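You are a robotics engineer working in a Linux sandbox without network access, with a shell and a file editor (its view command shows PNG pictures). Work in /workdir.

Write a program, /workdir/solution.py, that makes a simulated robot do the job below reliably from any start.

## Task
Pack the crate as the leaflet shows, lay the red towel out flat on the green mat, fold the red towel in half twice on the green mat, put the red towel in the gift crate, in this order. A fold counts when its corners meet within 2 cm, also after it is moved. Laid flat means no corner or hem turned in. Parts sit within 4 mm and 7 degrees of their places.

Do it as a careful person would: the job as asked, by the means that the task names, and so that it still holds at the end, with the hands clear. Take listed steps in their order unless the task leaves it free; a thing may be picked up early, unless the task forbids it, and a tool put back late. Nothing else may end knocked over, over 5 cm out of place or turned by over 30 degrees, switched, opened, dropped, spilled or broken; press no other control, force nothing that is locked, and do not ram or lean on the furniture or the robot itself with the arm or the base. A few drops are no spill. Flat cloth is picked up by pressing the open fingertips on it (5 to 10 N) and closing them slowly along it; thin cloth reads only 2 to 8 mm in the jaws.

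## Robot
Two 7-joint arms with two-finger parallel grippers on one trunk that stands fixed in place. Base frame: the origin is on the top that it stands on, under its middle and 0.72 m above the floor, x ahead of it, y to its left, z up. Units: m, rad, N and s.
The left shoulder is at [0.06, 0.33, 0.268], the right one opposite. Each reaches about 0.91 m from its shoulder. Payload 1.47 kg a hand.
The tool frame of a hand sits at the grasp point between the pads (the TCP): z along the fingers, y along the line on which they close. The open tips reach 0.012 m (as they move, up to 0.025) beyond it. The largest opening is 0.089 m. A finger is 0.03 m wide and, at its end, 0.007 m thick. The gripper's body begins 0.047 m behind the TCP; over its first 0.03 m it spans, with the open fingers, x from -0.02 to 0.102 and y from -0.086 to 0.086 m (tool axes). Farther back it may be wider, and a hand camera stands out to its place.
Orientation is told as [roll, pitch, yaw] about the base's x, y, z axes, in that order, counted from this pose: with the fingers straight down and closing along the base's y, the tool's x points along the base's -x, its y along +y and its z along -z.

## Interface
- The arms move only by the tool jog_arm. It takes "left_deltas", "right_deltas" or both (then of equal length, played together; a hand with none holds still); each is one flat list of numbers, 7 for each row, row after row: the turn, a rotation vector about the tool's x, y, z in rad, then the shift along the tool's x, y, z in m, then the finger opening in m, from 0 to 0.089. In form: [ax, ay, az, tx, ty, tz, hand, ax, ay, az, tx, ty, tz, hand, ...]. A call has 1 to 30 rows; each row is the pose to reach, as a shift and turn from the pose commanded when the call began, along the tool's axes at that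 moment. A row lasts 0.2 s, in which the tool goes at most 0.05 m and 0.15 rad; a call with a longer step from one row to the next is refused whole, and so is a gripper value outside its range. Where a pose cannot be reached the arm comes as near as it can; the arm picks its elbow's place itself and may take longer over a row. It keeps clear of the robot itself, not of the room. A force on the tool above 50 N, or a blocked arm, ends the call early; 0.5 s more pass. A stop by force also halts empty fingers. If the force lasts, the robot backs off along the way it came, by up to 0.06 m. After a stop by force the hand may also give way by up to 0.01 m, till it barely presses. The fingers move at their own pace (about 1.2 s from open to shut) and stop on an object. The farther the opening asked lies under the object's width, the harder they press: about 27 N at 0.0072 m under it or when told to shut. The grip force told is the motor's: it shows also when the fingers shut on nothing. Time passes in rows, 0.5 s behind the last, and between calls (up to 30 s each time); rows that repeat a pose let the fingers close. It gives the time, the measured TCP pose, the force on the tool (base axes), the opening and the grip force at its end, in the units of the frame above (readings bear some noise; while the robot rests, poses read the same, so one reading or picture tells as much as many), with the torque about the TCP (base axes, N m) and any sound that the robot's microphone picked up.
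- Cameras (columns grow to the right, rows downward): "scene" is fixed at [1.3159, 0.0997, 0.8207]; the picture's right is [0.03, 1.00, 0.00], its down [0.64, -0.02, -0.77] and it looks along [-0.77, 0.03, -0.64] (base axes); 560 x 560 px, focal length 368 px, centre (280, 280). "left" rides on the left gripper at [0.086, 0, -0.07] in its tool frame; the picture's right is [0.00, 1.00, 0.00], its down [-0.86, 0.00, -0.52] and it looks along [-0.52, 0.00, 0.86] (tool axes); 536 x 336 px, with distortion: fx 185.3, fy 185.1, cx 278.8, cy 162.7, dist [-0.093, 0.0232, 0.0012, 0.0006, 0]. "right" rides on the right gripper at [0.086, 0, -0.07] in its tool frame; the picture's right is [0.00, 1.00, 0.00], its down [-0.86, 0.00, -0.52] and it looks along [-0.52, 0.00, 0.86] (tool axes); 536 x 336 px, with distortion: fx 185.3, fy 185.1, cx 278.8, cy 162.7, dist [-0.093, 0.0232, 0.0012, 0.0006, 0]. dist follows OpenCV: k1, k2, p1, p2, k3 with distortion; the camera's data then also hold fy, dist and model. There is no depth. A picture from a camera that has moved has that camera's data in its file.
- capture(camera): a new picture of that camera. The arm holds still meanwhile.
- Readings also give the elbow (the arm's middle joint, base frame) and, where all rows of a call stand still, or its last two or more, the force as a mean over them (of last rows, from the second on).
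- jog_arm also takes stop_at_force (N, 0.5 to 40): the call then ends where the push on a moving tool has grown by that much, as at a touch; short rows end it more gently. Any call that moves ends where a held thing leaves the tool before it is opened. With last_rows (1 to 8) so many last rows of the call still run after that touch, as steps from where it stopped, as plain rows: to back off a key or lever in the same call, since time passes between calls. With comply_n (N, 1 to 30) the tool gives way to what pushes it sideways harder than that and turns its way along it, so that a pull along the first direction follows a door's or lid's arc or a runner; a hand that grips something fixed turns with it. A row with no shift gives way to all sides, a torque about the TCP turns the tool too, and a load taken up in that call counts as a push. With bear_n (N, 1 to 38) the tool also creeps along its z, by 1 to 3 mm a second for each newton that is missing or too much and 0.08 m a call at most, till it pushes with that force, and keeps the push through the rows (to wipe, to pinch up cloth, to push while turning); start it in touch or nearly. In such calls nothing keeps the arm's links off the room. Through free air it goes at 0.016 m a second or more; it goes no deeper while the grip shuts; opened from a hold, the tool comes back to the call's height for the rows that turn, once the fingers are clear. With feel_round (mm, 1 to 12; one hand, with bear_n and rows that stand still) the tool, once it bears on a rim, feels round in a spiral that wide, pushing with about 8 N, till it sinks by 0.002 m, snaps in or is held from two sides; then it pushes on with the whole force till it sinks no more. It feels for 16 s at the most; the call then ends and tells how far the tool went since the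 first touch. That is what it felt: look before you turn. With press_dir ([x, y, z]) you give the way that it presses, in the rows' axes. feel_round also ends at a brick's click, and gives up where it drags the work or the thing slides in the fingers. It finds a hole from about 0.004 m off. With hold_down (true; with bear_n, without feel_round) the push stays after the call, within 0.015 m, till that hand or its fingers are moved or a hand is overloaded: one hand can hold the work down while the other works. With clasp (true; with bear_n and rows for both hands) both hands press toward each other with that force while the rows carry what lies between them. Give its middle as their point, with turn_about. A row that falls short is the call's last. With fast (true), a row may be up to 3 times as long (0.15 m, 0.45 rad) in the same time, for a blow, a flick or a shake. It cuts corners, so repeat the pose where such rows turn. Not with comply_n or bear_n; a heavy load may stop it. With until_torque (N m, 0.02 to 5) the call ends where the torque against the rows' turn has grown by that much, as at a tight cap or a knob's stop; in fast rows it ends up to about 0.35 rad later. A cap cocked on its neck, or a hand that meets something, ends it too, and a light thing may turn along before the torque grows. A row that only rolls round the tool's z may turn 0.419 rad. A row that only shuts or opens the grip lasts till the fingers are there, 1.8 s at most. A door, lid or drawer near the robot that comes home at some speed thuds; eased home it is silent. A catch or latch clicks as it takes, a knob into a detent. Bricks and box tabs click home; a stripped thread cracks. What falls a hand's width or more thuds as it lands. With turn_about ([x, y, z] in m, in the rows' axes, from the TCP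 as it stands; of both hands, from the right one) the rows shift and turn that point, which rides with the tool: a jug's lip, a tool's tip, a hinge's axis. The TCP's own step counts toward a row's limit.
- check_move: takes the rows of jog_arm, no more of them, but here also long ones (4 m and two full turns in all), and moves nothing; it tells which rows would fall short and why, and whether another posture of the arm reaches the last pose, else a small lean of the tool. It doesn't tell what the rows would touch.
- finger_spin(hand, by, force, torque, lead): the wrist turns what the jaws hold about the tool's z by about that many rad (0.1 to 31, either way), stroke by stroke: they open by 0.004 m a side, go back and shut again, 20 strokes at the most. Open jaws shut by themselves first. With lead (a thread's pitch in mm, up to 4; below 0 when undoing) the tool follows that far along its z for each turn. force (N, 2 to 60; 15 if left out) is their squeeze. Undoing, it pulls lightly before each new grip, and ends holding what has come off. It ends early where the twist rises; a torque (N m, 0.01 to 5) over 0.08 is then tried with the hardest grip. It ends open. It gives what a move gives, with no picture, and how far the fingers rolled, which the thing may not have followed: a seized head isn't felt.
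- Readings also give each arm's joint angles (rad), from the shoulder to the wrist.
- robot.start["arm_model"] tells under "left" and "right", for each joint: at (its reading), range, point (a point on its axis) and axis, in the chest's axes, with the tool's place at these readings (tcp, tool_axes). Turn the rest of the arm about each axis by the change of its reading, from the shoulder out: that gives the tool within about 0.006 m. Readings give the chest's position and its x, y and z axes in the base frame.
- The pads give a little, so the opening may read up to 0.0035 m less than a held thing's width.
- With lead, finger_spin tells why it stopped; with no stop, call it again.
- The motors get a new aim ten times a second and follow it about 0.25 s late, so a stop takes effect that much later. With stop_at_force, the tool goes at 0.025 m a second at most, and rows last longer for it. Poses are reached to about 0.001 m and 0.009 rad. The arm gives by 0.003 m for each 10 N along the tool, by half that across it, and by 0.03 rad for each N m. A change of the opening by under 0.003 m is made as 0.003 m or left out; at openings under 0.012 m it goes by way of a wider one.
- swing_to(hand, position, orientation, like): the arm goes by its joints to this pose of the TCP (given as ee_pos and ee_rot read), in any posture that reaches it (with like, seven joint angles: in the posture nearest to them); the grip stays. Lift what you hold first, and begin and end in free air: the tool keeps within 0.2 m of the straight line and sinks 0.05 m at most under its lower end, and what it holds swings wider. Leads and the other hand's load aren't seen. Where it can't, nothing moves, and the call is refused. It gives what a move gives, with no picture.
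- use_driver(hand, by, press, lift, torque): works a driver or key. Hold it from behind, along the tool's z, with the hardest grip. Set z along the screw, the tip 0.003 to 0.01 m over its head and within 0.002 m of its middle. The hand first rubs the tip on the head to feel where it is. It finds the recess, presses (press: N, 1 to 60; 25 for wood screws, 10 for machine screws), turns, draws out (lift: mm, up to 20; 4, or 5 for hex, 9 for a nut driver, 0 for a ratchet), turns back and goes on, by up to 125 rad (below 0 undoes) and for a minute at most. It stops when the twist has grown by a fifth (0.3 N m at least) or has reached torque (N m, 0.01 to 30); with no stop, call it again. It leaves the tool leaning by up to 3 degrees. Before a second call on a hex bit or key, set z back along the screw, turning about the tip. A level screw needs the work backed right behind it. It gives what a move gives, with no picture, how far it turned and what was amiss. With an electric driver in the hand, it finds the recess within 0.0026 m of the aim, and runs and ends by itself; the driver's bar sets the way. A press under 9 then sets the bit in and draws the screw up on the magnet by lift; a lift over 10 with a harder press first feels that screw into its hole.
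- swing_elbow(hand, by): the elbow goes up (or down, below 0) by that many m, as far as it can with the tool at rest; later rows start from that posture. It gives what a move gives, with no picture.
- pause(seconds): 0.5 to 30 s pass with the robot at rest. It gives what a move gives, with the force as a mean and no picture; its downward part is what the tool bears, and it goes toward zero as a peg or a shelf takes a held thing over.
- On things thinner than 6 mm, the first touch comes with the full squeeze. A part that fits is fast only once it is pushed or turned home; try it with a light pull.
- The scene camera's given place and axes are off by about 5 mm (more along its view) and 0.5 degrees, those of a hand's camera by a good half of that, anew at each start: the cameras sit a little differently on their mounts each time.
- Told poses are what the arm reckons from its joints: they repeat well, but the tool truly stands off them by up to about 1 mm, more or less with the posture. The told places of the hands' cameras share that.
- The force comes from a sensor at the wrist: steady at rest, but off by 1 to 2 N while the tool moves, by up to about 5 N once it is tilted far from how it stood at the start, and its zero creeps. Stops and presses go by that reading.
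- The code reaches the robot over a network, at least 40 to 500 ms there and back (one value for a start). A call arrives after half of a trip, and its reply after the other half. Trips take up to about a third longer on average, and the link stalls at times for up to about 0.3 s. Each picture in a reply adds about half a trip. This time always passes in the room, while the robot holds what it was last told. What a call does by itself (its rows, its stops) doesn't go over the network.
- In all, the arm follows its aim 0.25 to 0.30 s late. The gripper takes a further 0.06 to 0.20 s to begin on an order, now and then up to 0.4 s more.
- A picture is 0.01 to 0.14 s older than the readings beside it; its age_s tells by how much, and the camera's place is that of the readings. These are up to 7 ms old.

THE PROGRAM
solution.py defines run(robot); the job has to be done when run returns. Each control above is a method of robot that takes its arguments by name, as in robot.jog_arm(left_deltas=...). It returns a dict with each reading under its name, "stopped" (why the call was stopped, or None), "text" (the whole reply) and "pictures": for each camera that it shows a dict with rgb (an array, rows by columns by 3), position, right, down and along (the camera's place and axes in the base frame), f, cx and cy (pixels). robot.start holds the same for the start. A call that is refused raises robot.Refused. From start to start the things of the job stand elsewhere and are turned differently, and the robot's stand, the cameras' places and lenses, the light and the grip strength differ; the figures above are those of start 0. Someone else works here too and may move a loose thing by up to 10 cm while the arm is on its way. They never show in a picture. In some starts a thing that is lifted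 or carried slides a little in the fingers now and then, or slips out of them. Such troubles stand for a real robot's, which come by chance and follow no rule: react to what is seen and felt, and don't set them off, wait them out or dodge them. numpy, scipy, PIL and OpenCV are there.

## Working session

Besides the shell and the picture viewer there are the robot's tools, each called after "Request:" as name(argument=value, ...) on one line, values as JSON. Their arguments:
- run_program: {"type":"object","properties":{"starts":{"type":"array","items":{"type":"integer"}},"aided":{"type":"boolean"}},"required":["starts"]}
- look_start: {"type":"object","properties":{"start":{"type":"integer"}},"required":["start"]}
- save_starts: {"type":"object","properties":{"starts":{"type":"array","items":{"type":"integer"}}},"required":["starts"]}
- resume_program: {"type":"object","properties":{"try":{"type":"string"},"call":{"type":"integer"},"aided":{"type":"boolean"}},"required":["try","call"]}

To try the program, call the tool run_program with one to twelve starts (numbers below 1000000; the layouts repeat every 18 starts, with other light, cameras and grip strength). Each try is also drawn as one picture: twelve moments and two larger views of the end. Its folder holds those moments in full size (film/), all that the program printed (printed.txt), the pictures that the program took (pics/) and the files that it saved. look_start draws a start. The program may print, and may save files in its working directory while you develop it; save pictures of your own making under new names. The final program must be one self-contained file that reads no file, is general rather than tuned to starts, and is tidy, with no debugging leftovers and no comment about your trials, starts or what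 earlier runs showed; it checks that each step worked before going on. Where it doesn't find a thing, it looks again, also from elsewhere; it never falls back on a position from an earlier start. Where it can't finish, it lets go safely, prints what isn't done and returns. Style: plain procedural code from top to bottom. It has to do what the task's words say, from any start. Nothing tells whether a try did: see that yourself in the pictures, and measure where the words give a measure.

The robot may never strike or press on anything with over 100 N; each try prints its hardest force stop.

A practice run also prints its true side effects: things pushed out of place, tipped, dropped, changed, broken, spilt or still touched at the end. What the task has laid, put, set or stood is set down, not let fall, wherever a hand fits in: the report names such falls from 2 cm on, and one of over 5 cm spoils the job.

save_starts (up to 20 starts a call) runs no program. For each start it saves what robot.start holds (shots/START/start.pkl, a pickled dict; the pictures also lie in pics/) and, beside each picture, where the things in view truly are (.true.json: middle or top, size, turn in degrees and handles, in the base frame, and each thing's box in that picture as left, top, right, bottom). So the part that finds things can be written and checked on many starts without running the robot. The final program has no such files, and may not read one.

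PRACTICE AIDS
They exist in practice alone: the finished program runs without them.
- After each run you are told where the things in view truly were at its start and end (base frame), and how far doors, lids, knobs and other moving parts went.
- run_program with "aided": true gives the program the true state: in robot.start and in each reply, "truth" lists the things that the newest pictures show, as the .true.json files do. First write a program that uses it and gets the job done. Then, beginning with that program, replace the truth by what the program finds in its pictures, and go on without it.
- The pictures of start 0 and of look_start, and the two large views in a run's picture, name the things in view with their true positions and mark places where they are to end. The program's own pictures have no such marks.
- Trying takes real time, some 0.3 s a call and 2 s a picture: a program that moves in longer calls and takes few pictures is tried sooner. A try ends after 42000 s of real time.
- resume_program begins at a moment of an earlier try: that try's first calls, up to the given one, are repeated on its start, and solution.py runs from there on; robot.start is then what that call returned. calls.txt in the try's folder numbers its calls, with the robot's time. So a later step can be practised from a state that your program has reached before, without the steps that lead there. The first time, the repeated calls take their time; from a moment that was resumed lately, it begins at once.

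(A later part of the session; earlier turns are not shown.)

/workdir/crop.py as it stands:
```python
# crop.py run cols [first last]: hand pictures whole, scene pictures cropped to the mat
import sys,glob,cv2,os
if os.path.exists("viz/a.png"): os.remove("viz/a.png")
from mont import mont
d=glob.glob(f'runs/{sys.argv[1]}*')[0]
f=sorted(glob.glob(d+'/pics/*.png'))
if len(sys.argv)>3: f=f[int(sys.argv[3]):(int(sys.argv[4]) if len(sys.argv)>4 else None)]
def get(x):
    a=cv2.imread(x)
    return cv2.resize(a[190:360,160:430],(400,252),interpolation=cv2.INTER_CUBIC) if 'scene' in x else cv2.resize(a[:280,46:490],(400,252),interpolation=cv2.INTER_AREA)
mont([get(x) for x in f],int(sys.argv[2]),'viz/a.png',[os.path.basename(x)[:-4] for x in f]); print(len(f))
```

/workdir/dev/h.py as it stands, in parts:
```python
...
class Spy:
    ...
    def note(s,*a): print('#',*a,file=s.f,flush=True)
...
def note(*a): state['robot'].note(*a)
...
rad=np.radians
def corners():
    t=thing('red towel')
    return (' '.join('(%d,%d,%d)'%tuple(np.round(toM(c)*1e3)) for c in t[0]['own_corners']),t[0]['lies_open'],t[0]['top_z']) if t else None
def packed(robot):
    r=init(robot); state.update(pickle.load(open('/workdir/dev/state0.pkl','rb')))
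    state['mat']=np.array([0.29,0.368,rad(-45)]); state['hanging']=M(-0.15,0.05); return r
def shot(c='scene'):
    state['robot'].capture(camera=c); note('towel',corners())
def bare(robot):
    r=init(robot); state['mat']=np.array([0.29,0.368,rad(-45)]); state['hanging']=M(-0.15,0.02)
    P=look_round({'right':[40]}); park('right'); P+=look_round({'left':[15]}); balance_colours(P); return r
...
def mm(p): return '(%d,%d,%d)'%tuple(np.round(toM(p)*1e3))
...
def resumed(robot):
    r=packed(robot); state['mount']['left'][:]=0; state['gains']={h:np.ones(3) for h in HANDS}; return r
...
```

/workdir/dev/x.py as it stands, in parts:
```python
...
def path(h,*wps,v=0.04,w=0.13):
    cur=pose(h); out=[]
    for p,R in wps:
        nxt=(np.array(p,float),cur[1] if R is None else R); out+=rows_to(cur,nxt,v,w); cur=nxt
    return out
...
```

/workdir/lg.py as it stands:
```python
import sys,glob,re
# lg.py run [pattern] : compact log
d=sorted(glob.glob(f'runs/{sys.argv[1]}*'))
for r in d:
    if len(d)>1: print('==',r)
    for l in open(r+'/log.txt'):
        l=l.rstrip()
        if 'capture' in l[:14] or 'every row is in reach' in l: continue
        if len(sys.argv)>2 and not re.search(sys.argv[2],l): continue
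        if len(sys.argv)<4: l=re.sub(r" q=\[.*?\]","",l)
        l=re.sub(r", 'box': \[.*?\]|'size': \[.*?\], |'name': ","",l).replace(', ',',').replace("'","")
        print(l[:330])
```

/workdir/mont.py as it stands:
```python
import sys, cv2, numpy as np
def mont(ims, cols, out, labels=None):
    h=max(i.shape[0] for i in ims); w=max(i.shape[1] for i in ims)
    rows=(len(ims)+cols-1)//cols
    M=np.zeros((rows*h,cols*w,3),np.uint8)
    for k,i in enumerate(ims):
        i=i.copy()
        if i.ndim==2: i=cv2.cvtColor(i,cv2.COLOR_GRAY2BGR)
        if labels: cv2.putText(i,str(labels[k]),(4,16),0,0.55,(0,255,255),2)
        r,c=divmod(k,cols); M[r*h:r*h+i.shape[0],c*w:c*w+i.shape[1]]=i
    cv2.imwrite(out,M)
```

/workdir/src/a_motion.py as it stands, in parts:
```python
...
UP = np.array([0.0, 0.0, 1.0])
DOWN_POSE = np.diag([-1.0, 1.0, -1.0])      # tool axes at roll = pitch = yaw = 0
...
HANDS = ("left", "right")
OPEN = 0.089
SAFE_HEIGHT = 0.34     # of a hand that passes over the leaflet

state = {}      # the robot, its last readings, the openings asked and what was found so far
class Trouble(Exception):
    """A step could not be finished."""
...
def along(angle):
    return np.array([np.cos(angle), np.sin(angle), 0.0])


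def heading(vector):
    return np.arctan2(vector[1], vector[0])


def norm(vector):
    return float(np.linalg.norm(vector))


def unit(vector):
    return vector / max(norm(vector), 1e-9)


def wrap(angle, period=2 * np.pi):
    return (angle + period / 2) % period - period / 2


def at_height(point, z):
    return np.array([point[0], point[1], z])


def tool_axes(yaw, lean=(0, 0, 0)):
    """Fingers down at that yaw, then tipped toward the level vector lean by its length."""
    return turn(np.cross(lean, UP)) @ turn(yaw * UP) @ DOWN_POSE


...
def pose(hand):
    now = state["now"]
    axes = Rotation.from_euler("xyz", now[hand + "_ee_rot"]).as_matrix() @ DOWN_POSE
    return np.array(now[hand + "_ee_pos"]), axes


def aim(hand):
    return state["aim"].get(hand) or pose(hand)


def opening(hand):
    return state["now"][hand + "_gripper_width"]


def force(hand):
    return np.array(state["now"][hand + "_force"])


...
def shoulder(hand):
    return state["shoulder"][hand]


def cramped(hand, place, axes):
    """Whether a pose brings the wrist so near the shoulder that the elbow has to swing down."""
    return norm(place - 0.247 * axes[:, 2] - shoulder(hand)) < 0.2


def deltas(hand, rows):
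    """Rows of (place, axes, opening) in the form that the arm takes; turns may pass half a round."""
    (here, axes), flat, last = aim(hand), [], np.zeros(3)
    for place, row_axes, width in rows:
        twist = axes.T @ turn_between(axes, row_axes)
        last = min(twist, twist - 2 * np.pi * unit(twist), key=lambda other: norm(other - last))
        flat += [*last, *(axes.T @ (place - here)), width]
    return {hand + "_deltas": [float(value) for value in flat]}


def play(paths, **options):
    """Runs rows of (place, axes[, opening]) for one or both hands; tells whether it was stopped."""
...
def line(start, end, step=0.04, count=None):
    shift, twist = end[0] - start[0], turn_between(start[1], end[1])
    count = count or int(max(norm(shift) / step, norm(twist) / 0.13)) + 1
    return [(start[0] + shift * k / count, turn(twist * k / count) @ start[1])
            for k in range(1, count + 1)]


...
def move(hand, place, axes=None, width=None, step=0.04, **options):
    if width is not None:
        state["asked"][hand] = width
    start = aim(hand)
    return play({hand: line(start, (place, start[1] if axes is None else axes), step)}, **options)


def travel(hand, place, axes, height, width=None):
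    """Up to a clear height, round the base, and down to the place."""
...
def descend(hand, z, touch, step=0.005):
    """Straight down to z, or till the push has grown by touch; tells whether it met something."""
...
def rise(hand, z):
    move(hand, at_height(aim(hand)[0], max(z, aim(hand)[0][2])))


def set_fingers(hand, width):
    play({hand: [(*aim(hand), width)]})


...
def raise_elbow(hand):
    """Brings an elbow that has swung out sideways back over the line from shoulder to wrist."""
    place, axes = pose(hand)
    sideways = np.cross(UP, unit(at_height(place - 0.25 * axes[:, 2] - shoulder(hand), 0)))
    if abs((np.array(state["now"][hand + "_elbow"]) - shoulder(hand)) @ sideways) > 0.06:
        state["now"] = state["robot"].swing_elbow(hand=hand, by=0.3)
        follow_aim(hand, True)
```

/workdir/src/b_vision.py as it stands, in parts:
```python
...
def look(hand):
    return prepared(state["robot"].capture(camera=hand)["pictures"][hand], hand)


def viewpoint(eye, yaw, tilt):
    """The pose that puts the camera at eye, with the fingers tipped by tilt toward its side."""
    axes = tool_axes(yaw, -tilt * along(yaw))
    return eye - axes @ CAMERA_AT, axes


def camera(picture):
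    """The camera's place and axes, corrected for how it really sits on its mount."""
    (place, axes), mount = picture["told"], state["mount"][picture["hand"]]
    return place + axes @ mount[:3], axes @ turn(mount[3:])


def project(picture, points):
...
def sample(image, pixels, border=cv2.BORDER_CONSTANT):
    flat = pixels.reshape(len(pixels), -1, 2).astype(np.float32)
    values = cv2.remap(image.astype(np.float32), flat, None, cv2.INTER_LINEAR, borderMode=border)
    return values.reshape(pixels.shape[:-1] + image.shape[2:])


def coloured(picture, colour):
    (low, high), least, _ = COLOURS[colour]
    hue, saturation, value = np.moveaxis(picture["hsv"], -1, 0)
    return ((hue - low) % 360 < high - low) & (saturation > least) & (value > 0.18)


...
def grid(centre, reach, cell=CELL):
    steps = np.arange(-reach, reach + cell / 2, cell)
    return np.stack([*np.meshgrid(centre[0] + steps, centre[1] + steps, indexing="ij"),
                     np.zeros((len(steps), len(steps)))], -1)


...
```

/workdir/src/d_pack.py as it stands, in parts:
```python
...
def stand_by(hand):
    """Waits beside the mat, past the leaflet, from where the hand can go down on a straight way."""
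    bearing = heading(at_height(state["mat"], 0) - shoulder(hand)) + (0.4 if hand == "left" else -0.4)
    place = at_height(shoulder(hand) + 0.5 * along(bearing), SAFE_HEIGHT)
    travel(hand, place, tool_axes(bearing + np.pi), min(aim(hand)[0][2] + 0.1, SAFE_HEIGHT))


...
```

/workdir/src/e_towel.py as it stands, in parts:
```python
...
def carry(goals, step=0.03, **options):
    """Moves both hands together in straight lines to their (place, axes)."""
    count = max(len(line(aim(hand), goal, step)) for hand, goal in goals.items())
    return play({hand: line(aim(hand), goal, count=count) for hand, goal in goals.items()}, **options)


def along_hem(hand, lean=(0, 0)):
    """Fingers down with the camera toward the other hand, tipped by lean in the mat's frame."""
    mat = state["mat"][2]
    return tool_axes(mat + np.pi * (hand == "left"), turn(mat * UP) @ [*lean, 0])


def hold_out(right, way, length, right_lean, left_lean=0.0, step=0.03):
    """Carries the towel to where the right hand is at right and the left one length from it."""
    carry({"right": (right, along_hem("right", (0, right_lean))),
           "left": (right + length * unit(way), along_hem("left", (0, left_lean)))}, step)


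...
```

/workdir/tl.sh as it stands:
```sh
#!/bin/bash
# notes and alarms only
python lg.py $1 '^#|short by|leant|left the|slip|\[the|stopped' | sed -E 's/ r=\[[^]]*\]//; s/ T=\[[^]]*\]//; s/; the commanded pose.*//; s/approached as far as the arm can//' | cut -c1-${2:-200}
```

```bash
cd /workdir && cat > solution.py <<'EOF'
import sys; sys.path.insert(0,'/workdir')
from dev.h import *
@guarded
def run(robot):
    r=resumed(robot)
    def go(R,rl,L,ll): carry({'right':(M(*R),along_hem('right',rl)),'left':(M(*L),along_hem('left',ll))})
    c=toM(aim('left')[0])
    go((-0.15,-0.06,0.36),(0,0.9),(-0.02,0.06,0.07),(0.3,0)); shot()
    go((-0.15,-0.10,0.60),(0,1.3),(-0.12,-0.02,0.28),(0.9,0)); r.pause(seconds=2); shot()
    go((-0.15,-0.12,0.55),(0,1.3),(-0.17,0.12,0.34),(0.7,0)); shot()
    go((-0.15,-0.14,0.45),(0,1.0),(-0.15,0.2,0.45),(0.3,0)); shot()
    go((-0.17,-0.08,0.40),(0,1.0),(0.08,0.16,0.40),(0.0,0)); shot()
    hold_out(M(-0.17,-0.06,0.36),U+0.4*V,0.34,0.8); shot()
EOF
```

```text
(no output)
```

Request:
resume_program(try="030_start2", call=40, aided=true)

```text
start 2: the program ran to its end; ended at 108 s after 13 calls; force stops 0; side effects: gc towel is still touched; picture: runs/053_start2/film.png
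truly, at the start (base frame, m): long divider middle [0.544, 0.056, 0.031], turned -135.0 degrees; short divider middle [0.47, 0.067, 0.031], turned -135.0 degrees; short divider middle [0.428, 0.11, 0.031], turned -135.0 degrees; greeting board middle [0.527, 0.166, 0.049], turned 135.0 degrees; tea tin middle [0.655, 0.223, 0.035], turned 138.0 degrees; candle tin middle [0.712, 0.157, 0.031], turned -137.0 degrees; cocoa tin middle [0.63, -0.013, 0.033], turned -48.0 degrees; red towel middle [0.321, 0.337, 0.024], its own corners [[0.337, 0.36, 0.01], [0.214, 0.341, 0.004], [0.396, 0.326, 0.04], [0.473, 0.302, 0.004]], 24% lying open; green mat top [0.29, 0.368, 0.003], turned 135.0 degrees; gift crate top [0.064, 0.686, 0.005], turned 135.0 degrees; gift crate leaflet middle [0.38, -0.133, 0.133], turned 132.0 degrees
truly, at the end (base frame, m): long divider middle [0.544, 0.056, 0.031], turned -135.0 degrees; short divider middle [0.47, 0.067, 0.031], turned -135.0 degrees; short divider middle [0.428, 0.11, 0.031], turned -135.0 degrees; greeting board middle [0.527, 0.166, 0.049], turned 135.0 degrees; tea tin middle [0.655, 0.223, 0.035], turned 138.0 degrees; candle tin middle [0.712, 0.157, 0.031], turned -137.0 degrees; cocoa tin middle [0.63, -0.013, 0.033], turned -48.0 degrees; red towel middle [0.284, 0.398, 0.276], its own corners [[0.24, 0.512, 0.338], [0.386, 0.195, 0.357], [0.308, 0.426, 0.233], [0.233, 0.511, 0.099]], 22% lying open; green mat top [0.29, 0.368, 0.003], turned 135.0 degrees; gift crate top [0.064, 0.686, 0.005], turned 135.0 degrees; gift crate middle [0.032, 0.654, 0.021], turned 135.0 degrees; gift crate leaflet middle [0.38, -0.133, 0.133], turned 132.0 degrees
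```

```bash
cd /workdir && sed -i 's/a\[190:360,160:430\],(400,252)/a[90:360,160:430],(300,300)/' crop.py && ./tl.sh 053 | grep -v 'as much as'; python crop.py 053 6 -6
```

```text
# towel ((-35,61,49) (-170,-54,352) (-134,-66,104) (90,-64,24),0.19,0.364)
# towel ((-145,-21,271) (-169,-93,598) (-139,-128,364) (-47,-45,184),0.12,0.604)
# towel ((-192,120,325) (-170,-113,548) (-173,-3,331) (-100,-12,144),0.15,0.555)
# towel ((-165,199,428) (-170,-134,445) (-180,91,340) (-169,176,186),0.18,0.456)
# towel ((72,160,375) (-190,-74,396) (-13,98,275) (71,146,138),0.2,0.407)
# towel ((137,66,335) (-190,-54,354) (30,48,230) (149,43,96),0.23,0.367)
6
```

View /workdir/viz/a.png

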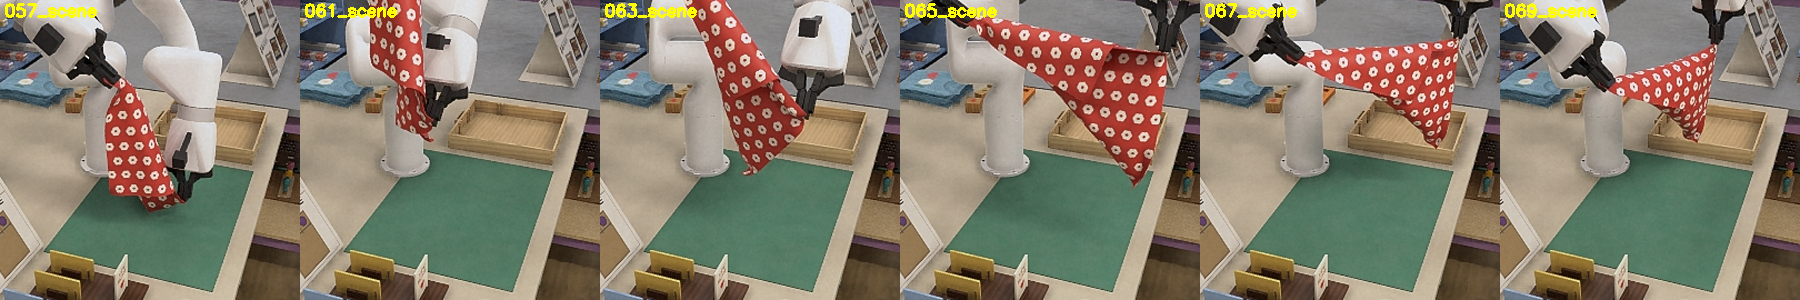

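```bash
cd /workdir && cp src/e_towel.py dev/e_towel_old.txt && python - <<'EOF'
p='src/a_motion.py'; s=open(p).read()
a=s.index('def cramped'); b=s.index('def deltas')
s=s[:a]+'''def wrist_reach(hand, place, axes):
    return norm(place - WRIST * axes[:, 2] - shoulder(hand))


def cramped(hand, place, axes):
    """Whether a pose brings the wrist so near the shoulder that the elbow has to swing down."""
    return wrist_reach(hand, place, axes) < 0.2


'''+s[b:]
s=s.replace('OPEN = 0.089\n','OPEN = 0.089\nWRIST = 0.247          # how far the wrist lies behind the grasp point\n').replace('place - 0.25 * axes[:, 2] - shoulder','place - WRIST * axes[:, 2] - shoulder')
open(p,'w').write(s)
EOF
cat > src/e_towel.py <<'EOF'
# ---------------------------------------------------------------- seeing the towel

TOWEL = np.array([0.395, 0.275])
MAP_CELL = 0.002


def way(u, v):
    """A level vector: u along the mat toward the robot's left, v across it away from the robot."""
    return u * along(state["mat"][2]) + v * along(state["mat"][2] - np.pi / 2)


def on_mat(u, v, z=0.0):
    return at_height(state["mat"], MAT_TOP + z) + way(u, v)


def disc(radius):
    return cv2.getStructuringElement(cv2.MORPH_ELLIPSE, (2 * radius + 1,) * 2)


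def largest_part(mask):
    parts, count = ndimage.label(mask)
    return parts == 1 + np.argmax(np.bincount(parts.ravel(), minlength=2)[1:])


def cloth_on(picture, points):
    """Which points of a grid with 2 mm between them the towel covers, its white flowers included."""
    hue, saturation, value = np.moveaxis(picture["hsv"], -1, 0)
    red = coloured(picture, "red") & picture["free"]
    pale = (saturation < 0.45) & (value > 0.55) & ~coloured(picture, "green") & picture["free"]
    red, pale = np.moveaxis(sample(np.dstack([red, pale]), project(picture, points)) > 0.5, -1, 0)
    red = cv2.morphologyEx(red.astype(np.uint8), cv2.MORPH_OPEN, disc(1))
    parts, count = ndimage.label(pale)
    flowers = pale & (np.bincount(parts.ravel()) < 200)[parts]
    cloth = cv2.morphologyEx(red | flowers, cv2.MORPH_CLOSE, disc(3))
    return ndimage.binary_fill_holes(largest_part(cloth & cv2.dilate(red, disc(7))))


def towel_map(centre):
    """A grid on the table and the towel's part of it, as the left hand sees it from above that place."""
    travel("left", *viewpoint(at_height(centre, 0.36), heading(way(0, -1)), 0.2), 0.2, OPEN)
    cells = grid(centre, 0.4, MAP_CELL) + (MAT_TOP + 0.002) * UP
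    cloth = cloth_on(look("left"), cells)
    note("map", corners())
    return cells, cloth


def peaks(cells, cloth):
    """The sharp points of the towel's outline, sharpest first, each with the way into the cloth."""
    filled = cv2.filter2D(cloth * 1.0, -1, disc(13) / disc(13).sum())
    filled[~cloth] = 1
    sharp = (filled < 0.42) & (filled == ndimage.minimum_filter(filled, 21))
    found = []
    for tip in cells[sharp][np.argsort(filled[sharp])]:
        near = cells[cloth & (np.linalg.norm(cells - tip, axis=-1) < 0.04)]
        found.append((tip, unit(near.mean(0) - tip)))
    return found


def frame_of(cells, cloth):
    """The middle of the least rectangle round the towel, its axes (near u and v) and its sides."""
    middle, sides, angle = cv2.minAreaRect(cells[cloth][:, :2].astype(np.float32))
    yaw = state["mat"][2] + wrap(np.radians(angle) - state["mat"][2], np.pi / 2)
    axes = np.array([along(yaw), along(yaw - np.pi / 2)])
    spread = cells[cloth] @ axes.T
    low, high = np.percentile(spread, [1.5, 98.5], axis=0)
    return at_height((low + high) / 2 @ axes, MAT_TOP), axes, (high - low) / 0.97


# ---------------------------------------------------------------- taking hold of it

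SPAN = 0.045        # of the fingers when they pinch up a ridge
PRESS = 7.0


def tip_length(width):
    """How far the fingertips reach beyond the grasp point at an opening."""
    return np.interp(width, [0.015, 0.03, 0.045, 0.06, 0.075, OPEN], [0.025, 0.0247, 0.0235, 0.0212, 0.0172, 0.012])


def reaching(hand, place, facing, lean=0.0, level=False):
    """Fingers down with the camera on the side of facing, tipped toward it by lean or as the reach asks.

    With level, the two fingertips stay equally high.
    """
    out = unit(at_height(place - shoulder(hand), 0))
    far = not level and wrist_reach(hand, place, DOWN_POSE) > 0.5
    for more in sorted(np.arange(-1.3, 1.31, 0.05), key=abs):
        axes = tool_axes(heading(-facing), lean * facing + more * (out if far else facing))
        if 0.22 < wrist_reach(hand, place, axes) < (0.7 if level else 0.66):
            return axes
    raise Trouble(f"the {hand} hand cannot reach the towel")


def gather(hand, middle, facing, span=SPAN, end=0.0, lean=0.0, drift=(0, 0, 0)):
    """Presses the open fingertips on the cloth to both sides of middle and closes them slowly to end.

    With drift, the way from one finger to the other, that other finger stays in place.
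    """
    axes = reaching(hand, at_height(middle, 0.03), facing, lean, level=True)

    def row(width, z):
        tips = at_height(middle + (span - width) / 2 * np.array(drift), z)
        return tips - tip_length(width) * axes[:, 2], axes, width

    travel(hand, *row(span, 0.065)[:2], 0.12, span)
    descend(hand, 0.042, 3.0) or descend(hand, 0.015, 3.0, step=0.0015)
    z = (aim(hand)[0] + tip_length(span) * axes[:, 2])[2]
    widths = np.r_[[span] * 3, np.arange(span, max(end, 0.009), -0.005), [end] * 3]
    play({hand: [row(width, z) for width in widths]}, bear_n=PRESS)
    rise(hand, aim(hand)[0][2] + 0.012)
    note("gathered", hand, mm(middle), opening(hand), state["now"][hand + "_grip_force"])


def holds_cloth(hand):
    return opening(hand) > 0.0004


def pinch(hand, middle, facing, **options):
    gather(hand, middle, facing, **options)
    if not holds_cloth(hand):
        raise Trouble(f"the {hand} hand did not get hold of the towel")


def pinch_tip(hand, tip, inward, toward, depth=0.046, span=SPAN):
    """Pinches a ridge across a point of the outline, with the camera on the side of toward."""
    side = np.cross(inward, UP)
    pinch(hand, tip + depth * inward, side * np.sign(side @ toward), span=span)


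def carry(goals, step=0.03):
    """Moves the hands together in straight lines to their (place, axes)."""
    count = max(len(line(aim(hand), goal, step)) for hand, goal in goals.items())
    if play({hand: line(aim(hand), goal, count=count) for hand, goal in goals.items()}):
        raise Trouble("the towel could not be carried on")


def hold_out(right, direction, length, step=0.03):
    """Carries the towel till the right hand is at right and the left one that far from it."""
    direction = unit(direction)
    left = right + length * direction
    carry({"right": (right, reaching("right", right, direction)),
           "left": (left, reaching("left", left, -direction))}, step)


def tighten(longest):
    """Draws the hands apart till the towel pulls at them; gives the length of cloth between them."""
    right, direction = aim("right")[0], unit(aim("left")[0] - aim("right")[0])
    slack = (force("right") - force("left")) @ direction / 2
    for length in np.arange(norm(aim("left")[0] - right) + 0.01, longest, 0.01):
        move("left", right + length * direction)
        if (force("right") - force("left")) @ direction / 2 > slack + 1.0:
            note("taut", length, corners())
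            return length - 0.012
    raise Trouble("the towel does not hang from both hands")


def let_go(hands=HANDS, width=0.03):
    play({hand: [(*aim(hand), width)] for hand in hands})
    play({hand: line(aim(hand), (aim(hand)[0] - 0.08 * aim(hand)[1][:, 2], aim(hand)[1]), count=3)
          for hand in hands})


# ---------------------------------------------------------------- laying it flat

def pointing(hand):
    """The way that a hand points when it holds the towel in the air."""
    return heading(state["hanging"] - shoulder(hand)) - (1.0 if hand == "left" else 0.0)


def level_hand(hand, lean=1.4):
    return tool_axes(pointing(hand) + np.pi, lean * along(pointing(hand)))


def farthest_seen(picture, top):
    """The towel's point that seems farthest from top, taken to lie in the upright plane under it."""
    across = np.cross(UP, unit(at_height(top - camera(picture)[0], 0)))
    plane = (top + np.arange(-0.2, 0.2, MAP_CELL)[:, None] * across
             - np.arange(0, 0.65, MAP_CELL)[:, None, None] * UP)
    points = plane[cloth_on(picture, plane)]
    if len(points) < 300:
        raise Trouble("the towel does not hang from the hand")
    return points[np.argmax(np.linalg.norm((points - top) * [1.3, 1.3, 1], axis=1))]


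def matched_point(pictures, seen):
    """Moves a point along the last picture's line of sight to where all show the same pattern round it."""
    eye = camera(pictures[-1])[0]
    offsets = grid((0, 0), 0.04, MAP_CELL).reshape(-1, 3)
    patch = seen + offsets[:, :1] * np.cross(UP, unit(seen - eye)) + offsets[:, 1:2] * UP
    scales = np.arange(0.45, 1.55, 0.01)
    patches = eye + scales[:, None, None] * (patch - eye)
    reds = [sample(cv2.GaussianBlur(coloured(picture, "red") * 1.0, (0, 0), 2.5), project(picture, patches))
            for picture in pictures]
    weights = np.exp(-(offsets ** 2).sum(1) / (2 * 0.02 ** 2))
    unlike = sum((red - reds[-1]) ** 2 @ weights for red in reds[:-1])
    return eye + scales[np.argmin(unlike)] * (seen - eye)


def lowest_corner(top):
    """Where the lowest corner is of the towel that hangs from top, from views of the right hand."""
    ahead, aside = along(pointing("right")), along(pointing("right") + np.pi / 2)
    tip, pictures = top - 0.28 * UP, []
    for side in (0.0, -0.05, 0.05, 0.0):
        z = max(tip[2], 0.43)
        travel("right", at_height(top, z) - 0.17 * ahead + side * aside, level_hand("right"), 0.0, OPEN)
        pictures.append(look("right"))
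        tip = farthest_seen(pictures[-1], top)
    return matched_point(pictures[1:], tip)


def take_lowest():
    """Takes the lowest corner of the towel that the left hand holds up; gives the length between."""
    top = pose("left")[0]
    tip = lowest_corner(top)
    note("lowest", mm(tip), norm(top - tip), corners())
    grip = tip + 0.012 * UP
    lean = np.interp(grip[2], [0.33, 0.41, 0.5], [1.1, 1.4, 1.75])     # keeps the wrist above the leaflet
    move("right", grip - 0.09 * along(pointing("right")), level_hand("right", lean))
    move("right", grip, step=0.02)
    set_fingers("right", 0.0)
    if not holds_cloth("right"):
        raise Trouble("the hanging corner was missed")
    return norm(top - tip)


def stretch_out(cells, cloth):
    """Lifts the towel by a tip, takes the corner that then hangs lowest, and lays it down between the two."""
    tips = [peak for peak in peaks(cells, cloth) if 0.24 < norm((peak[0] - shoulder("left"))[:2]) < 0.7]
    note("tips", [mm(tip) for tip, _ in tips])
    pinch_tip("left", *tips[0], tips[0][0] - shoulder("left"), span=0.05)
    travel("left", at_height(state["hanging"], 0.87), level_hand("left", 1.55), 0.5)
    state["now"] = state["robot"].pause(seconds=3.0)
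    length = take_lowest() - 0.02
    hold_out(on_mat(-0.21, 0.08, 0.38), way(1, 0.5), length)
    length = tighten(length + 0.08)
    hold_out(on_mat(-0.21, 0.08, 0.24), way(1, 0.5), length)
    hold_out(on_mat(-0.21, -0.11, 0.06), way(1, 0.2), length, step=0.02)
    let_go(["left"], 0.05)


def take_next_corner(nearest):
    """The left hand takes the far end of the outermost hem that runs from the right hand's corner."""
    cells, cloth = towel_map(on_mat(-0.03, 0.06))
    held = at_height(pose("right")[0], MAT_TOP)
    ends = [peak for peak in peaks(cells, cloth) if nearest < norm(peak[0] - held) < 0.41]
    note("ends", [mm(tip) for tip, _ in ends])
    if not ends:
        raise Trouble("no corner of the towel lies free")
    tip, inward = min(ends, key=lambda peak: unit(peak[0] - held) @ way(1, 0))
    pinch_tip("left", tip, inward, way(-1, -1))
    apart = at_height(aim("left")[0] - aim("right")[0], 0)
    hold_out(on_mat(-0.19, -0.1, 0.2), apart, 0.21)
    hold_out(on_mat(-0.19, -0.04, 0.42), way(1, 0.45), 0.21)
    return tighten(TOWEL[0] + 0.02)


def lay_by_short_hem(length):
    """Drags the towel down toward the robot, so that its long hems lie open."""
    hold_out(on_mat(-0.19, 0.1, 0.42), way(1, 0.3), length)
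    hold_out(on_mat(-0.19, 0.1, 0.35), way(1, 0.3), length, step=0.02)
    hold_out(on_mat(-0.2, -0.15, 0.11), way(1, 0.45), length, step=0.02)
    let_go(["left"], 0.05)


def lay_away(length):
    """Drags the towel down away from the robot, so that the hem that hung free lies clean on the near side."""
    hold_out(on_mat(-0.17, -0.14, 0.32), way(1, 0.45), length)
    hold_out(on_mat(-0.17, -0.14, 0.245), way(1, 0.45), length, step=0.02)
    hold_out(on_mat(-0.17, 0.07, 0.1), way(1, 0.35), length, step=0.02)
    hold_out(on_mat(-0.17, 0.06, 0.06), way(1, 0.3), length, step=0.02)
    let_go(width=0.05)
    stand_by("right")


def lay_flat(cells, cloth):
    """Takes the near long hem by ridges just inside its corners and drags the towel flat on the mat."""
    found = [tip for tip, _ in peaks(cells, cloth)]
    right, left = (min(found, key=lambda tip: tip @ way(side, 1.2)) for side in (1, -0.6))
    hem = unit(left - right)
    note("hem", mm(right), mm(left), norm(left - right))
    if abs(norm(left - right) - TOWEL[0]) > 0.06:
        raise Trouble("no long hem of the towel lies free")
    inward = np.cross(hem, UP)
    pinch("left", left - 0.028 * hem + 0.04 * inward, -hem)
    pinch("right", right + 0.028 * hem + 0.04 * inward, hem)
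    length = norm(aim("left")[0] - aim("right")[0]) - 0.02
    hold_out(at_height(aim("right")[0], 0.12), hem, length)
    hold_out(on_mat(-0.18, 0.05, 0.3), way(1, 0.1), length)
    length = tighten(TOWEL[0])
    shot()
    hold_out(on_mat(-0.18, 0.19, 0.3), way(1, 0), length)
    hold_out(on_mat(-0.18, 0.19, 0.225), way(1, 0), length, step=0.02)
    shot()
    hold_out(on_mat(-0.18, 0.0, 0.07), way(1, 0), length, step=0.02)
    hold_out(on_mat(-0.18, -0.08, 0.036), way(1, 0), length, step=0.01)
    shot()
    let_go(width=0.05)
    stand_by("right")
EOF
python - <<'EOF'
p='/workdir/dev/h.py'; s=open(p).read()
s=s.replace("0.368,rad(-45)]","0.368,rad(135)]")
open(p,'w').write(s)
EOF
cat > solution.py <<'EOF'
import sys; sys.path.insert(0,'/workdir')
from dev.h import *
@guarded
def run(robot):
    r=bare(robot)
    stretch_out(*towel_map(on_mat(0,0.03)))
    length=take_next_corner(0.19); shot()
    if length<0.3:
        lay_by_short_hem(length)
        length=take_next_corner(0.17); shot()
    lay_away(length)
    lay_flat(*towel_map(on_mat(0,0.05)))
    m=towel_map(on_mat(0,0.04)); f=frame_of(*m); note('flat',mm(f[0]),f[2],m[1].sum()*4e-6/f[2].prod())
EOF
python -c "import solution"
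```

```text
(no output)
```

Request:
run_program(starts=[2,4,5], aided=true)

```text
start 2: the program ran to its end; ended at 177 s after 82 calls; force stops 0; side effects: none; picture: runs/054_start2/film.png
truly, at the start (base frame, m): long divider middle [0.544, 0.056, 0.031], turned -135.0 degrees; short divider middle [0.47, 0.067, 0.031], turned -135.0 degrees; short divider middle [0.428, 0.11, 0.031], turned -135.0 degrees; greeting board middle [0.527, 0.166, 0.049], turned 135.0 degrees; tea tin middle [0.655, 0.223, 0.035], turned 138.0 degrees; candle tin middle [0.712, 0.157, 0.031], turned -137.0 degrees; cocoa tin middle [0.63, -0.013, 0.033], turned -48.0 degrees; red towel middle [0.321, 0.337, 0.024], its own corners [[0.337, 0.36, 0.01], [0.214, 0.341, 0.004], [0.396, 0.326, 0.04], [0.473, 0.302, 0.004]], 24% lying open; green mat top [0.29, 0.368, 0.003], turned 135.0 degrees; gift crate top [0.064, 0.686, 0.005], turned 135.0 degrees; gift crate leaflet middle [0.38, -0.133, 0.133], turned 132.0 degrees
truly, at the end (base frame, m): long divider middle [0.544, 0.056, 0.031], turned -135.0 degrees; short divider middle [0.47, 0.067, 0.031], turned -135.0 degrees; short divider middle [0.428, 0.11, 0.031], turned -135.0 degrees; greeting board middle [0.527, 0.166, 0.049], turned 135.0 degrees; tea tin middle [0.655, 0.223, 0.035], turned 138.0 degrees; candle tin middle [0.712, 0.157, 0.031], turned -137.0 degrees; cocoa tin middle [0.63, -0.013, 0.033], turned -48.0 degrees; red towel middle [0.328, 0.44, 0.015], its own corners [[0.48, 0.321, 0.004], [0.327, 0.578, 0.004], [0.216, 0.516, 0.004], [0.301, 0.361, 0.005]], 45% lying open; green mat top [0.29, 0.368, 0.003], turned 135.0 degrees; gift crate top [0.064, 0.686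, 0.005], turned 135.0 degrees; gift crate leaflet middle [0.38, -0.135, 0.133], turned 132.0 degrees

start 4: the program ran to its end; ended at 180 s after 81 calls; force stops 0; side effects: none; picture: runs/054_start4/film.png
truly, at the start (base frame, m): long divider middle [0.544, 0.056, 0.031], turned -135.0 degrees; short divider middle [0.47, 0.067, 0.031], turned -135.0 degrees; short divider middle [0.428, 0.11, 0.031], turned -135.0 degrees; greeting board middle [0.527, 0.166, 0.049], turned 135.0 degrees; tea tin middle [0.633, 0.214, 0.035], turned 68.0 degrees; candle tin middle [0.66, 0.045, 0.031], turned -8.0 degrees; cocoa tin middle [0.594, 0.297, 0.033], turned 142.0 degrees; red towel middle [0.341, 0.31, 0.024], its own corners [[0.371, 0.285, 0.006], [0.25, 0.334, 0.004], [0.396, 0.256, 0.041], [0.481, 0.24, 0.004]], 23% lying open; green mat top [0.29, 0.368, 0.003], turned 135.0 degrees; gift crate top [0.064, 0.686, 0.005], turned 135.0 degrees; gift crate leaflet middle [0.378, -0.112, 0.133], turned 135.0 degrees
truly, at the end (base frame, m): long divider middle [0.544, 0.056, 0.031], turned -135.0 degrees; short divider middle [0.47, 0.067, 0.031], turned -135.0 degrees; short divider middle [0.428, 0.11, 0.031], turned -135.0 degrees; greeting board middle [0.527, 0.166, 0.049], turned 135.0 degrees; tea tin middle [0.633, 0.214, 0.035], turned 68.0 degrees; candle tin middle [0.66, 0.045, 0.031], turned -8.0 degrees; cocoa tin middle [0.594, 0.297, 0.033], turned 142.0 degrees; red towel middle [0.359, 0.424, 0.018], its own corners [[0.362, 0.375, 0.01], [0.467, 0.331, 0.005], [0.293, 0.469, 0.019], [0.254, 0.559, 0.005]], 27% lying open; green mat top [0.29, 0.368, 0.003], turned 135.0 degrees; gift crate top [0.064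, 0.686, 0.005], turned 135.0 degrees; gift crate leaflet middle [0.378, -0.112, 0.133], turned 135.0 degrees

start 5: the program ran to its end; ended at 32 s after 13 calls; force stops 0; side effects: none; picture: runs/054_start5/film.png
truly, at the start (base frame, m): long divider middle [0.544, 0.056, 0.031], turned -135.0 degrees; short divider middle [0.47, 0.067, 0.031], turned -135.0 degrees; short divider middle [0.428, 0.11, 0.031], turned -135.0 degrees; greeting board middle [0.527, 0.166, 0.049], turned 135.0 degrees; tea tin middle [0.586, -0.022, 0.035], turned -142.0 degrees; candle tin middle [0.58, 0.261, 0.031], turned -117.0 degrees; cocoa tin middle [0.718, 0.091, 0.033], turned 60.0 degrees; red towel middle [0.299, 0.305, 0.024], its own corners [[0.327, 0.315, 0.004], [0.226, 0.309, 0.004], [0.358, 0.266, 0.037], [0.448, 0.267, 0.004]], 23% lying open; green mat top [0.29, 0.368, 0.003], turned 135.0 degrees; gift crate leaflet middle [0.391, -0.132, 0.133], turned 136.0 degrees
truly, at the end (base frame, m): long divider middle [0.544, 0.056, 0.031], turned -135.0 degrees; short divider middle [0.47, 0.067, 0.031], turned -135.0 degrees; short divider middle [0.428, 0.11, 0.031], turned -135.0 degrees; greeting board middle [0.527, 0.166, 0.049], turned 135.0 degrees; tea tin middle [0.586, -0.022, 0.035], turned -142.0 degrees; candle tin middle [0.58, 0.261, 0.031], turned -117.0 degrees; cocoa tin middle [0.718, 0.091, 0.033], turned 60.0 degrees; red towel middle [0.304, 0.304, 0.022], its own corners [[0.327, 0.315, 0.004], [0.226, 0.309, 0.004], [0.367, 0.268, 0.026], [0.449, 0.264, 0.004]], 24% lying open; green mat top [0.29, 0.368, 0.003], turned 135.0 degrees; gift crate top [0.064, 0.686, 0.005], turned 135.0 degrees; gift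 crate leaflet middle [0.391, -0.132, 0.133], turned 136.0 degrees
```

```bash
cd /workdir && for s in 2 4 5; do echo == $s; ./tl.sh 054_start$s 230 | grep -v 'as much as'; done; python crop.py 054_start2 4 8; cp viz/a.png viz/b.png; python crop.py 054_start4 4 8; python - <<'EOF'
import cv2,numpy as np
a,b=cv2.imread('/workdir/viz/b.png'),cv2.imread('/workdir/viz/a.png')
cv2.imwrite('/workdir/viz/a.png',np.vstack([a,b]))
EOF
```

```text
== 2
# map ((-39,28,7) (35,-73,1) (-105,45,37) (-176,83,1),0.24,0.069)
# tips [(-44,99,2),(-182,79,2),(-124,98,2)]
# gathered left (-51,54,2) 0.0028 21.7
# lowest (-212,-38,459) 0.41399909472364793 ((-211,-42,453) (-238,25,655) (-158,4,905) (-224,77,565),0.09,0.908)
# taut 0.413999094723648 ((-221,71,379) (66,197,189) (118,241,373) (-69,179,188),0.2,0.396)
# map ((-225,-112,66) (71,101,2) (122,-115,1) (-92,96,1),0.51,0.076)
# ends [(-88,93,2),(128,-115,2),(65,95,2),(176,-67,2),(176,-70,2)]
# gathered left (-77,48,2) 0.0025 14.3
# taut 0.23035719472818264 ((-217,-39,417) (-195,-1,76) (59,48,60) (1,66,365),0.09,0.431)
# towel ((-217,-39,417) (-190,-2,75) (57,52,59) (1,66,365),0.1,0.431)
# map ((-209,-154,112) (-194,99,2) (52,165,1) (-34,-64,2),0.6,0.125)
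# ends [(61,156,2),(42,-100,2),(-201,76,2),(-167,126,2)]
# gathered left (-156,67,2) 0.0025 9.6
# taut 0.2901041674151987 ((-199,-45,420) (88,108,346) (149,111,205) (-69,8,281),0.19,0.435)
# towel ((-199,-45,420) (88,109,346) (147,110,205) (-68,8,281),0.18,0.435)
75 jog_a t=163.4 (5) l n=3 p=[0.3205,0.5355,0.0632] F=[0.6,0.0,-0.1] w=0.0025 g=9.4  [the right forearm leant on something,up to 30 N]
75 jog_a t=163.4 (5) r n=3 p=[0.4547,0.291,0.0686] F=[-0.3,0.4,0.3] w=0.0025 g=3.9  [the right forearm leant on something,up to 30 N]
76 jog_a t=165.0 (6) l n=1 p=[0.3207,0.5355,0.0633] F=[0.3,0.0,-0.1] w=0.0499 g=0.1  [the right forearm leant on something,up to 30 N]
76 jog_a t=165.0 (6) r n=1 p=[0.4542,0.291,0.0679] F=[-0.3,0.4,0.4] w=0.0499 g=0.1  [the right forearm leant on something,up to 30 N]
77 jog_a t=166.5 (2) l n=3 p=[0.3213,0.5351,0.1435] F=[0.3,0.1,-0.5] w=0.0499 g=0.1  [the right forearm leant on something,up to 29 N]
77 jog_a t=166.5 (2) r n=3 p=[0.4375,0.2668,0.1385] F=[-0.5,0.4,-0.2] w=0.0499 g=0.1  [the right forearm leant on something,up to 29 N]
# map ((-168,101,1) (122,175,1) (157,52,1) (-13,3,2),0.45,0.049)
# hem (-28,-63,2) (187,16,2) 0.2290851370124218
# FAILED Trouble(no long hem of the towel lies free) [(run,12),(lay_flat,1134)]
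== 4
# map ((-116,-1,3) (4,-52,1) (-154,-4,38) (-226,45,1),0.23,0.06)
# tips [(-199,-5,2),(-129,85,2),(-177,88,2),(-219,48,2)]
# gathered left (-163,22,2) 0.0053 17.7
# lowest (-214,17,598) 0.2745029649639509 ((-216,-30,682) (-168,33,590) (-146,23,858) (-142,8,901),0.08,0.916)
# taut 0.25496606265598865 ((1,87,246) (-175,117,295) (23,199,385) (6,175,384),0.2,0.388)
# map ((-40,-76,20) (-186,-87,1) (-69,16,1) (48,-41,1),0.27,0.065)
# ends [(-64,18,2),(52,-39,2),(28,-142,2),(17,-23,2)]
# gathered left (-75,-27,2) 0.0096 24.0
# taut 0.24183591179970373 ((-152,8,201) (-169,13,346) (-23,44,378) (-129,-23,75),0.12,0.425)
# towel ((-165,4,198) (-169,13,346) (-22,43,377) (-132,-22,75),0.12,0.425)
# map ((-153,-16,4) (-223,-136,16) (-28,-100,2) (-122,95,1),0.36,0.118)
# ends [(5,-108,2),(-119,98,2),(-9,-15,2)]
# gathered left (-117,52,2) 0.0023 7.7
# taut 0.3248757391504049 ((-73,49,243) (-182,-3,327) (16,16,344) (88,98,376),0.2,0.423)
# towel ((-76,53,244) (-183,-1,327) (16,17,343) (89,99,376),0.2,0.423)
# map ((-46,56,7) (-151,99,2) (69,74,16) (161,110,2),0.27,0.063)
# hem (-184,75,2) (52,40,2) 0.23880536007384778
# FAILED Trouble(no long hem of the towel lies free) [(run,12),(lay_flat,1134)]
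== 5
# map ((-64,-11,1) (4,-87,1) (-120,-24,34) (-183,40,1),0.23,0.061)
# tips [(-184,38,2),(-81,51,2),(-116,58,2)]
12 jog_a t=30.1 (13) l n=15 p=[0.4038,0.2812,0.031] F=[-0.9,0.3,1.3] w=0.029 g=0.8 {bear_n: 7.0} [stopped in row 8 (left hand): the held thing left the tool
# gathered left (-142,19,2) 0.0 20.5
# FAILED Trouble(the left hand did not get hold of the towel) [(run,6),(stretch_out,1082),(pinch_tip,979),(pinch,973)]
7
7
```

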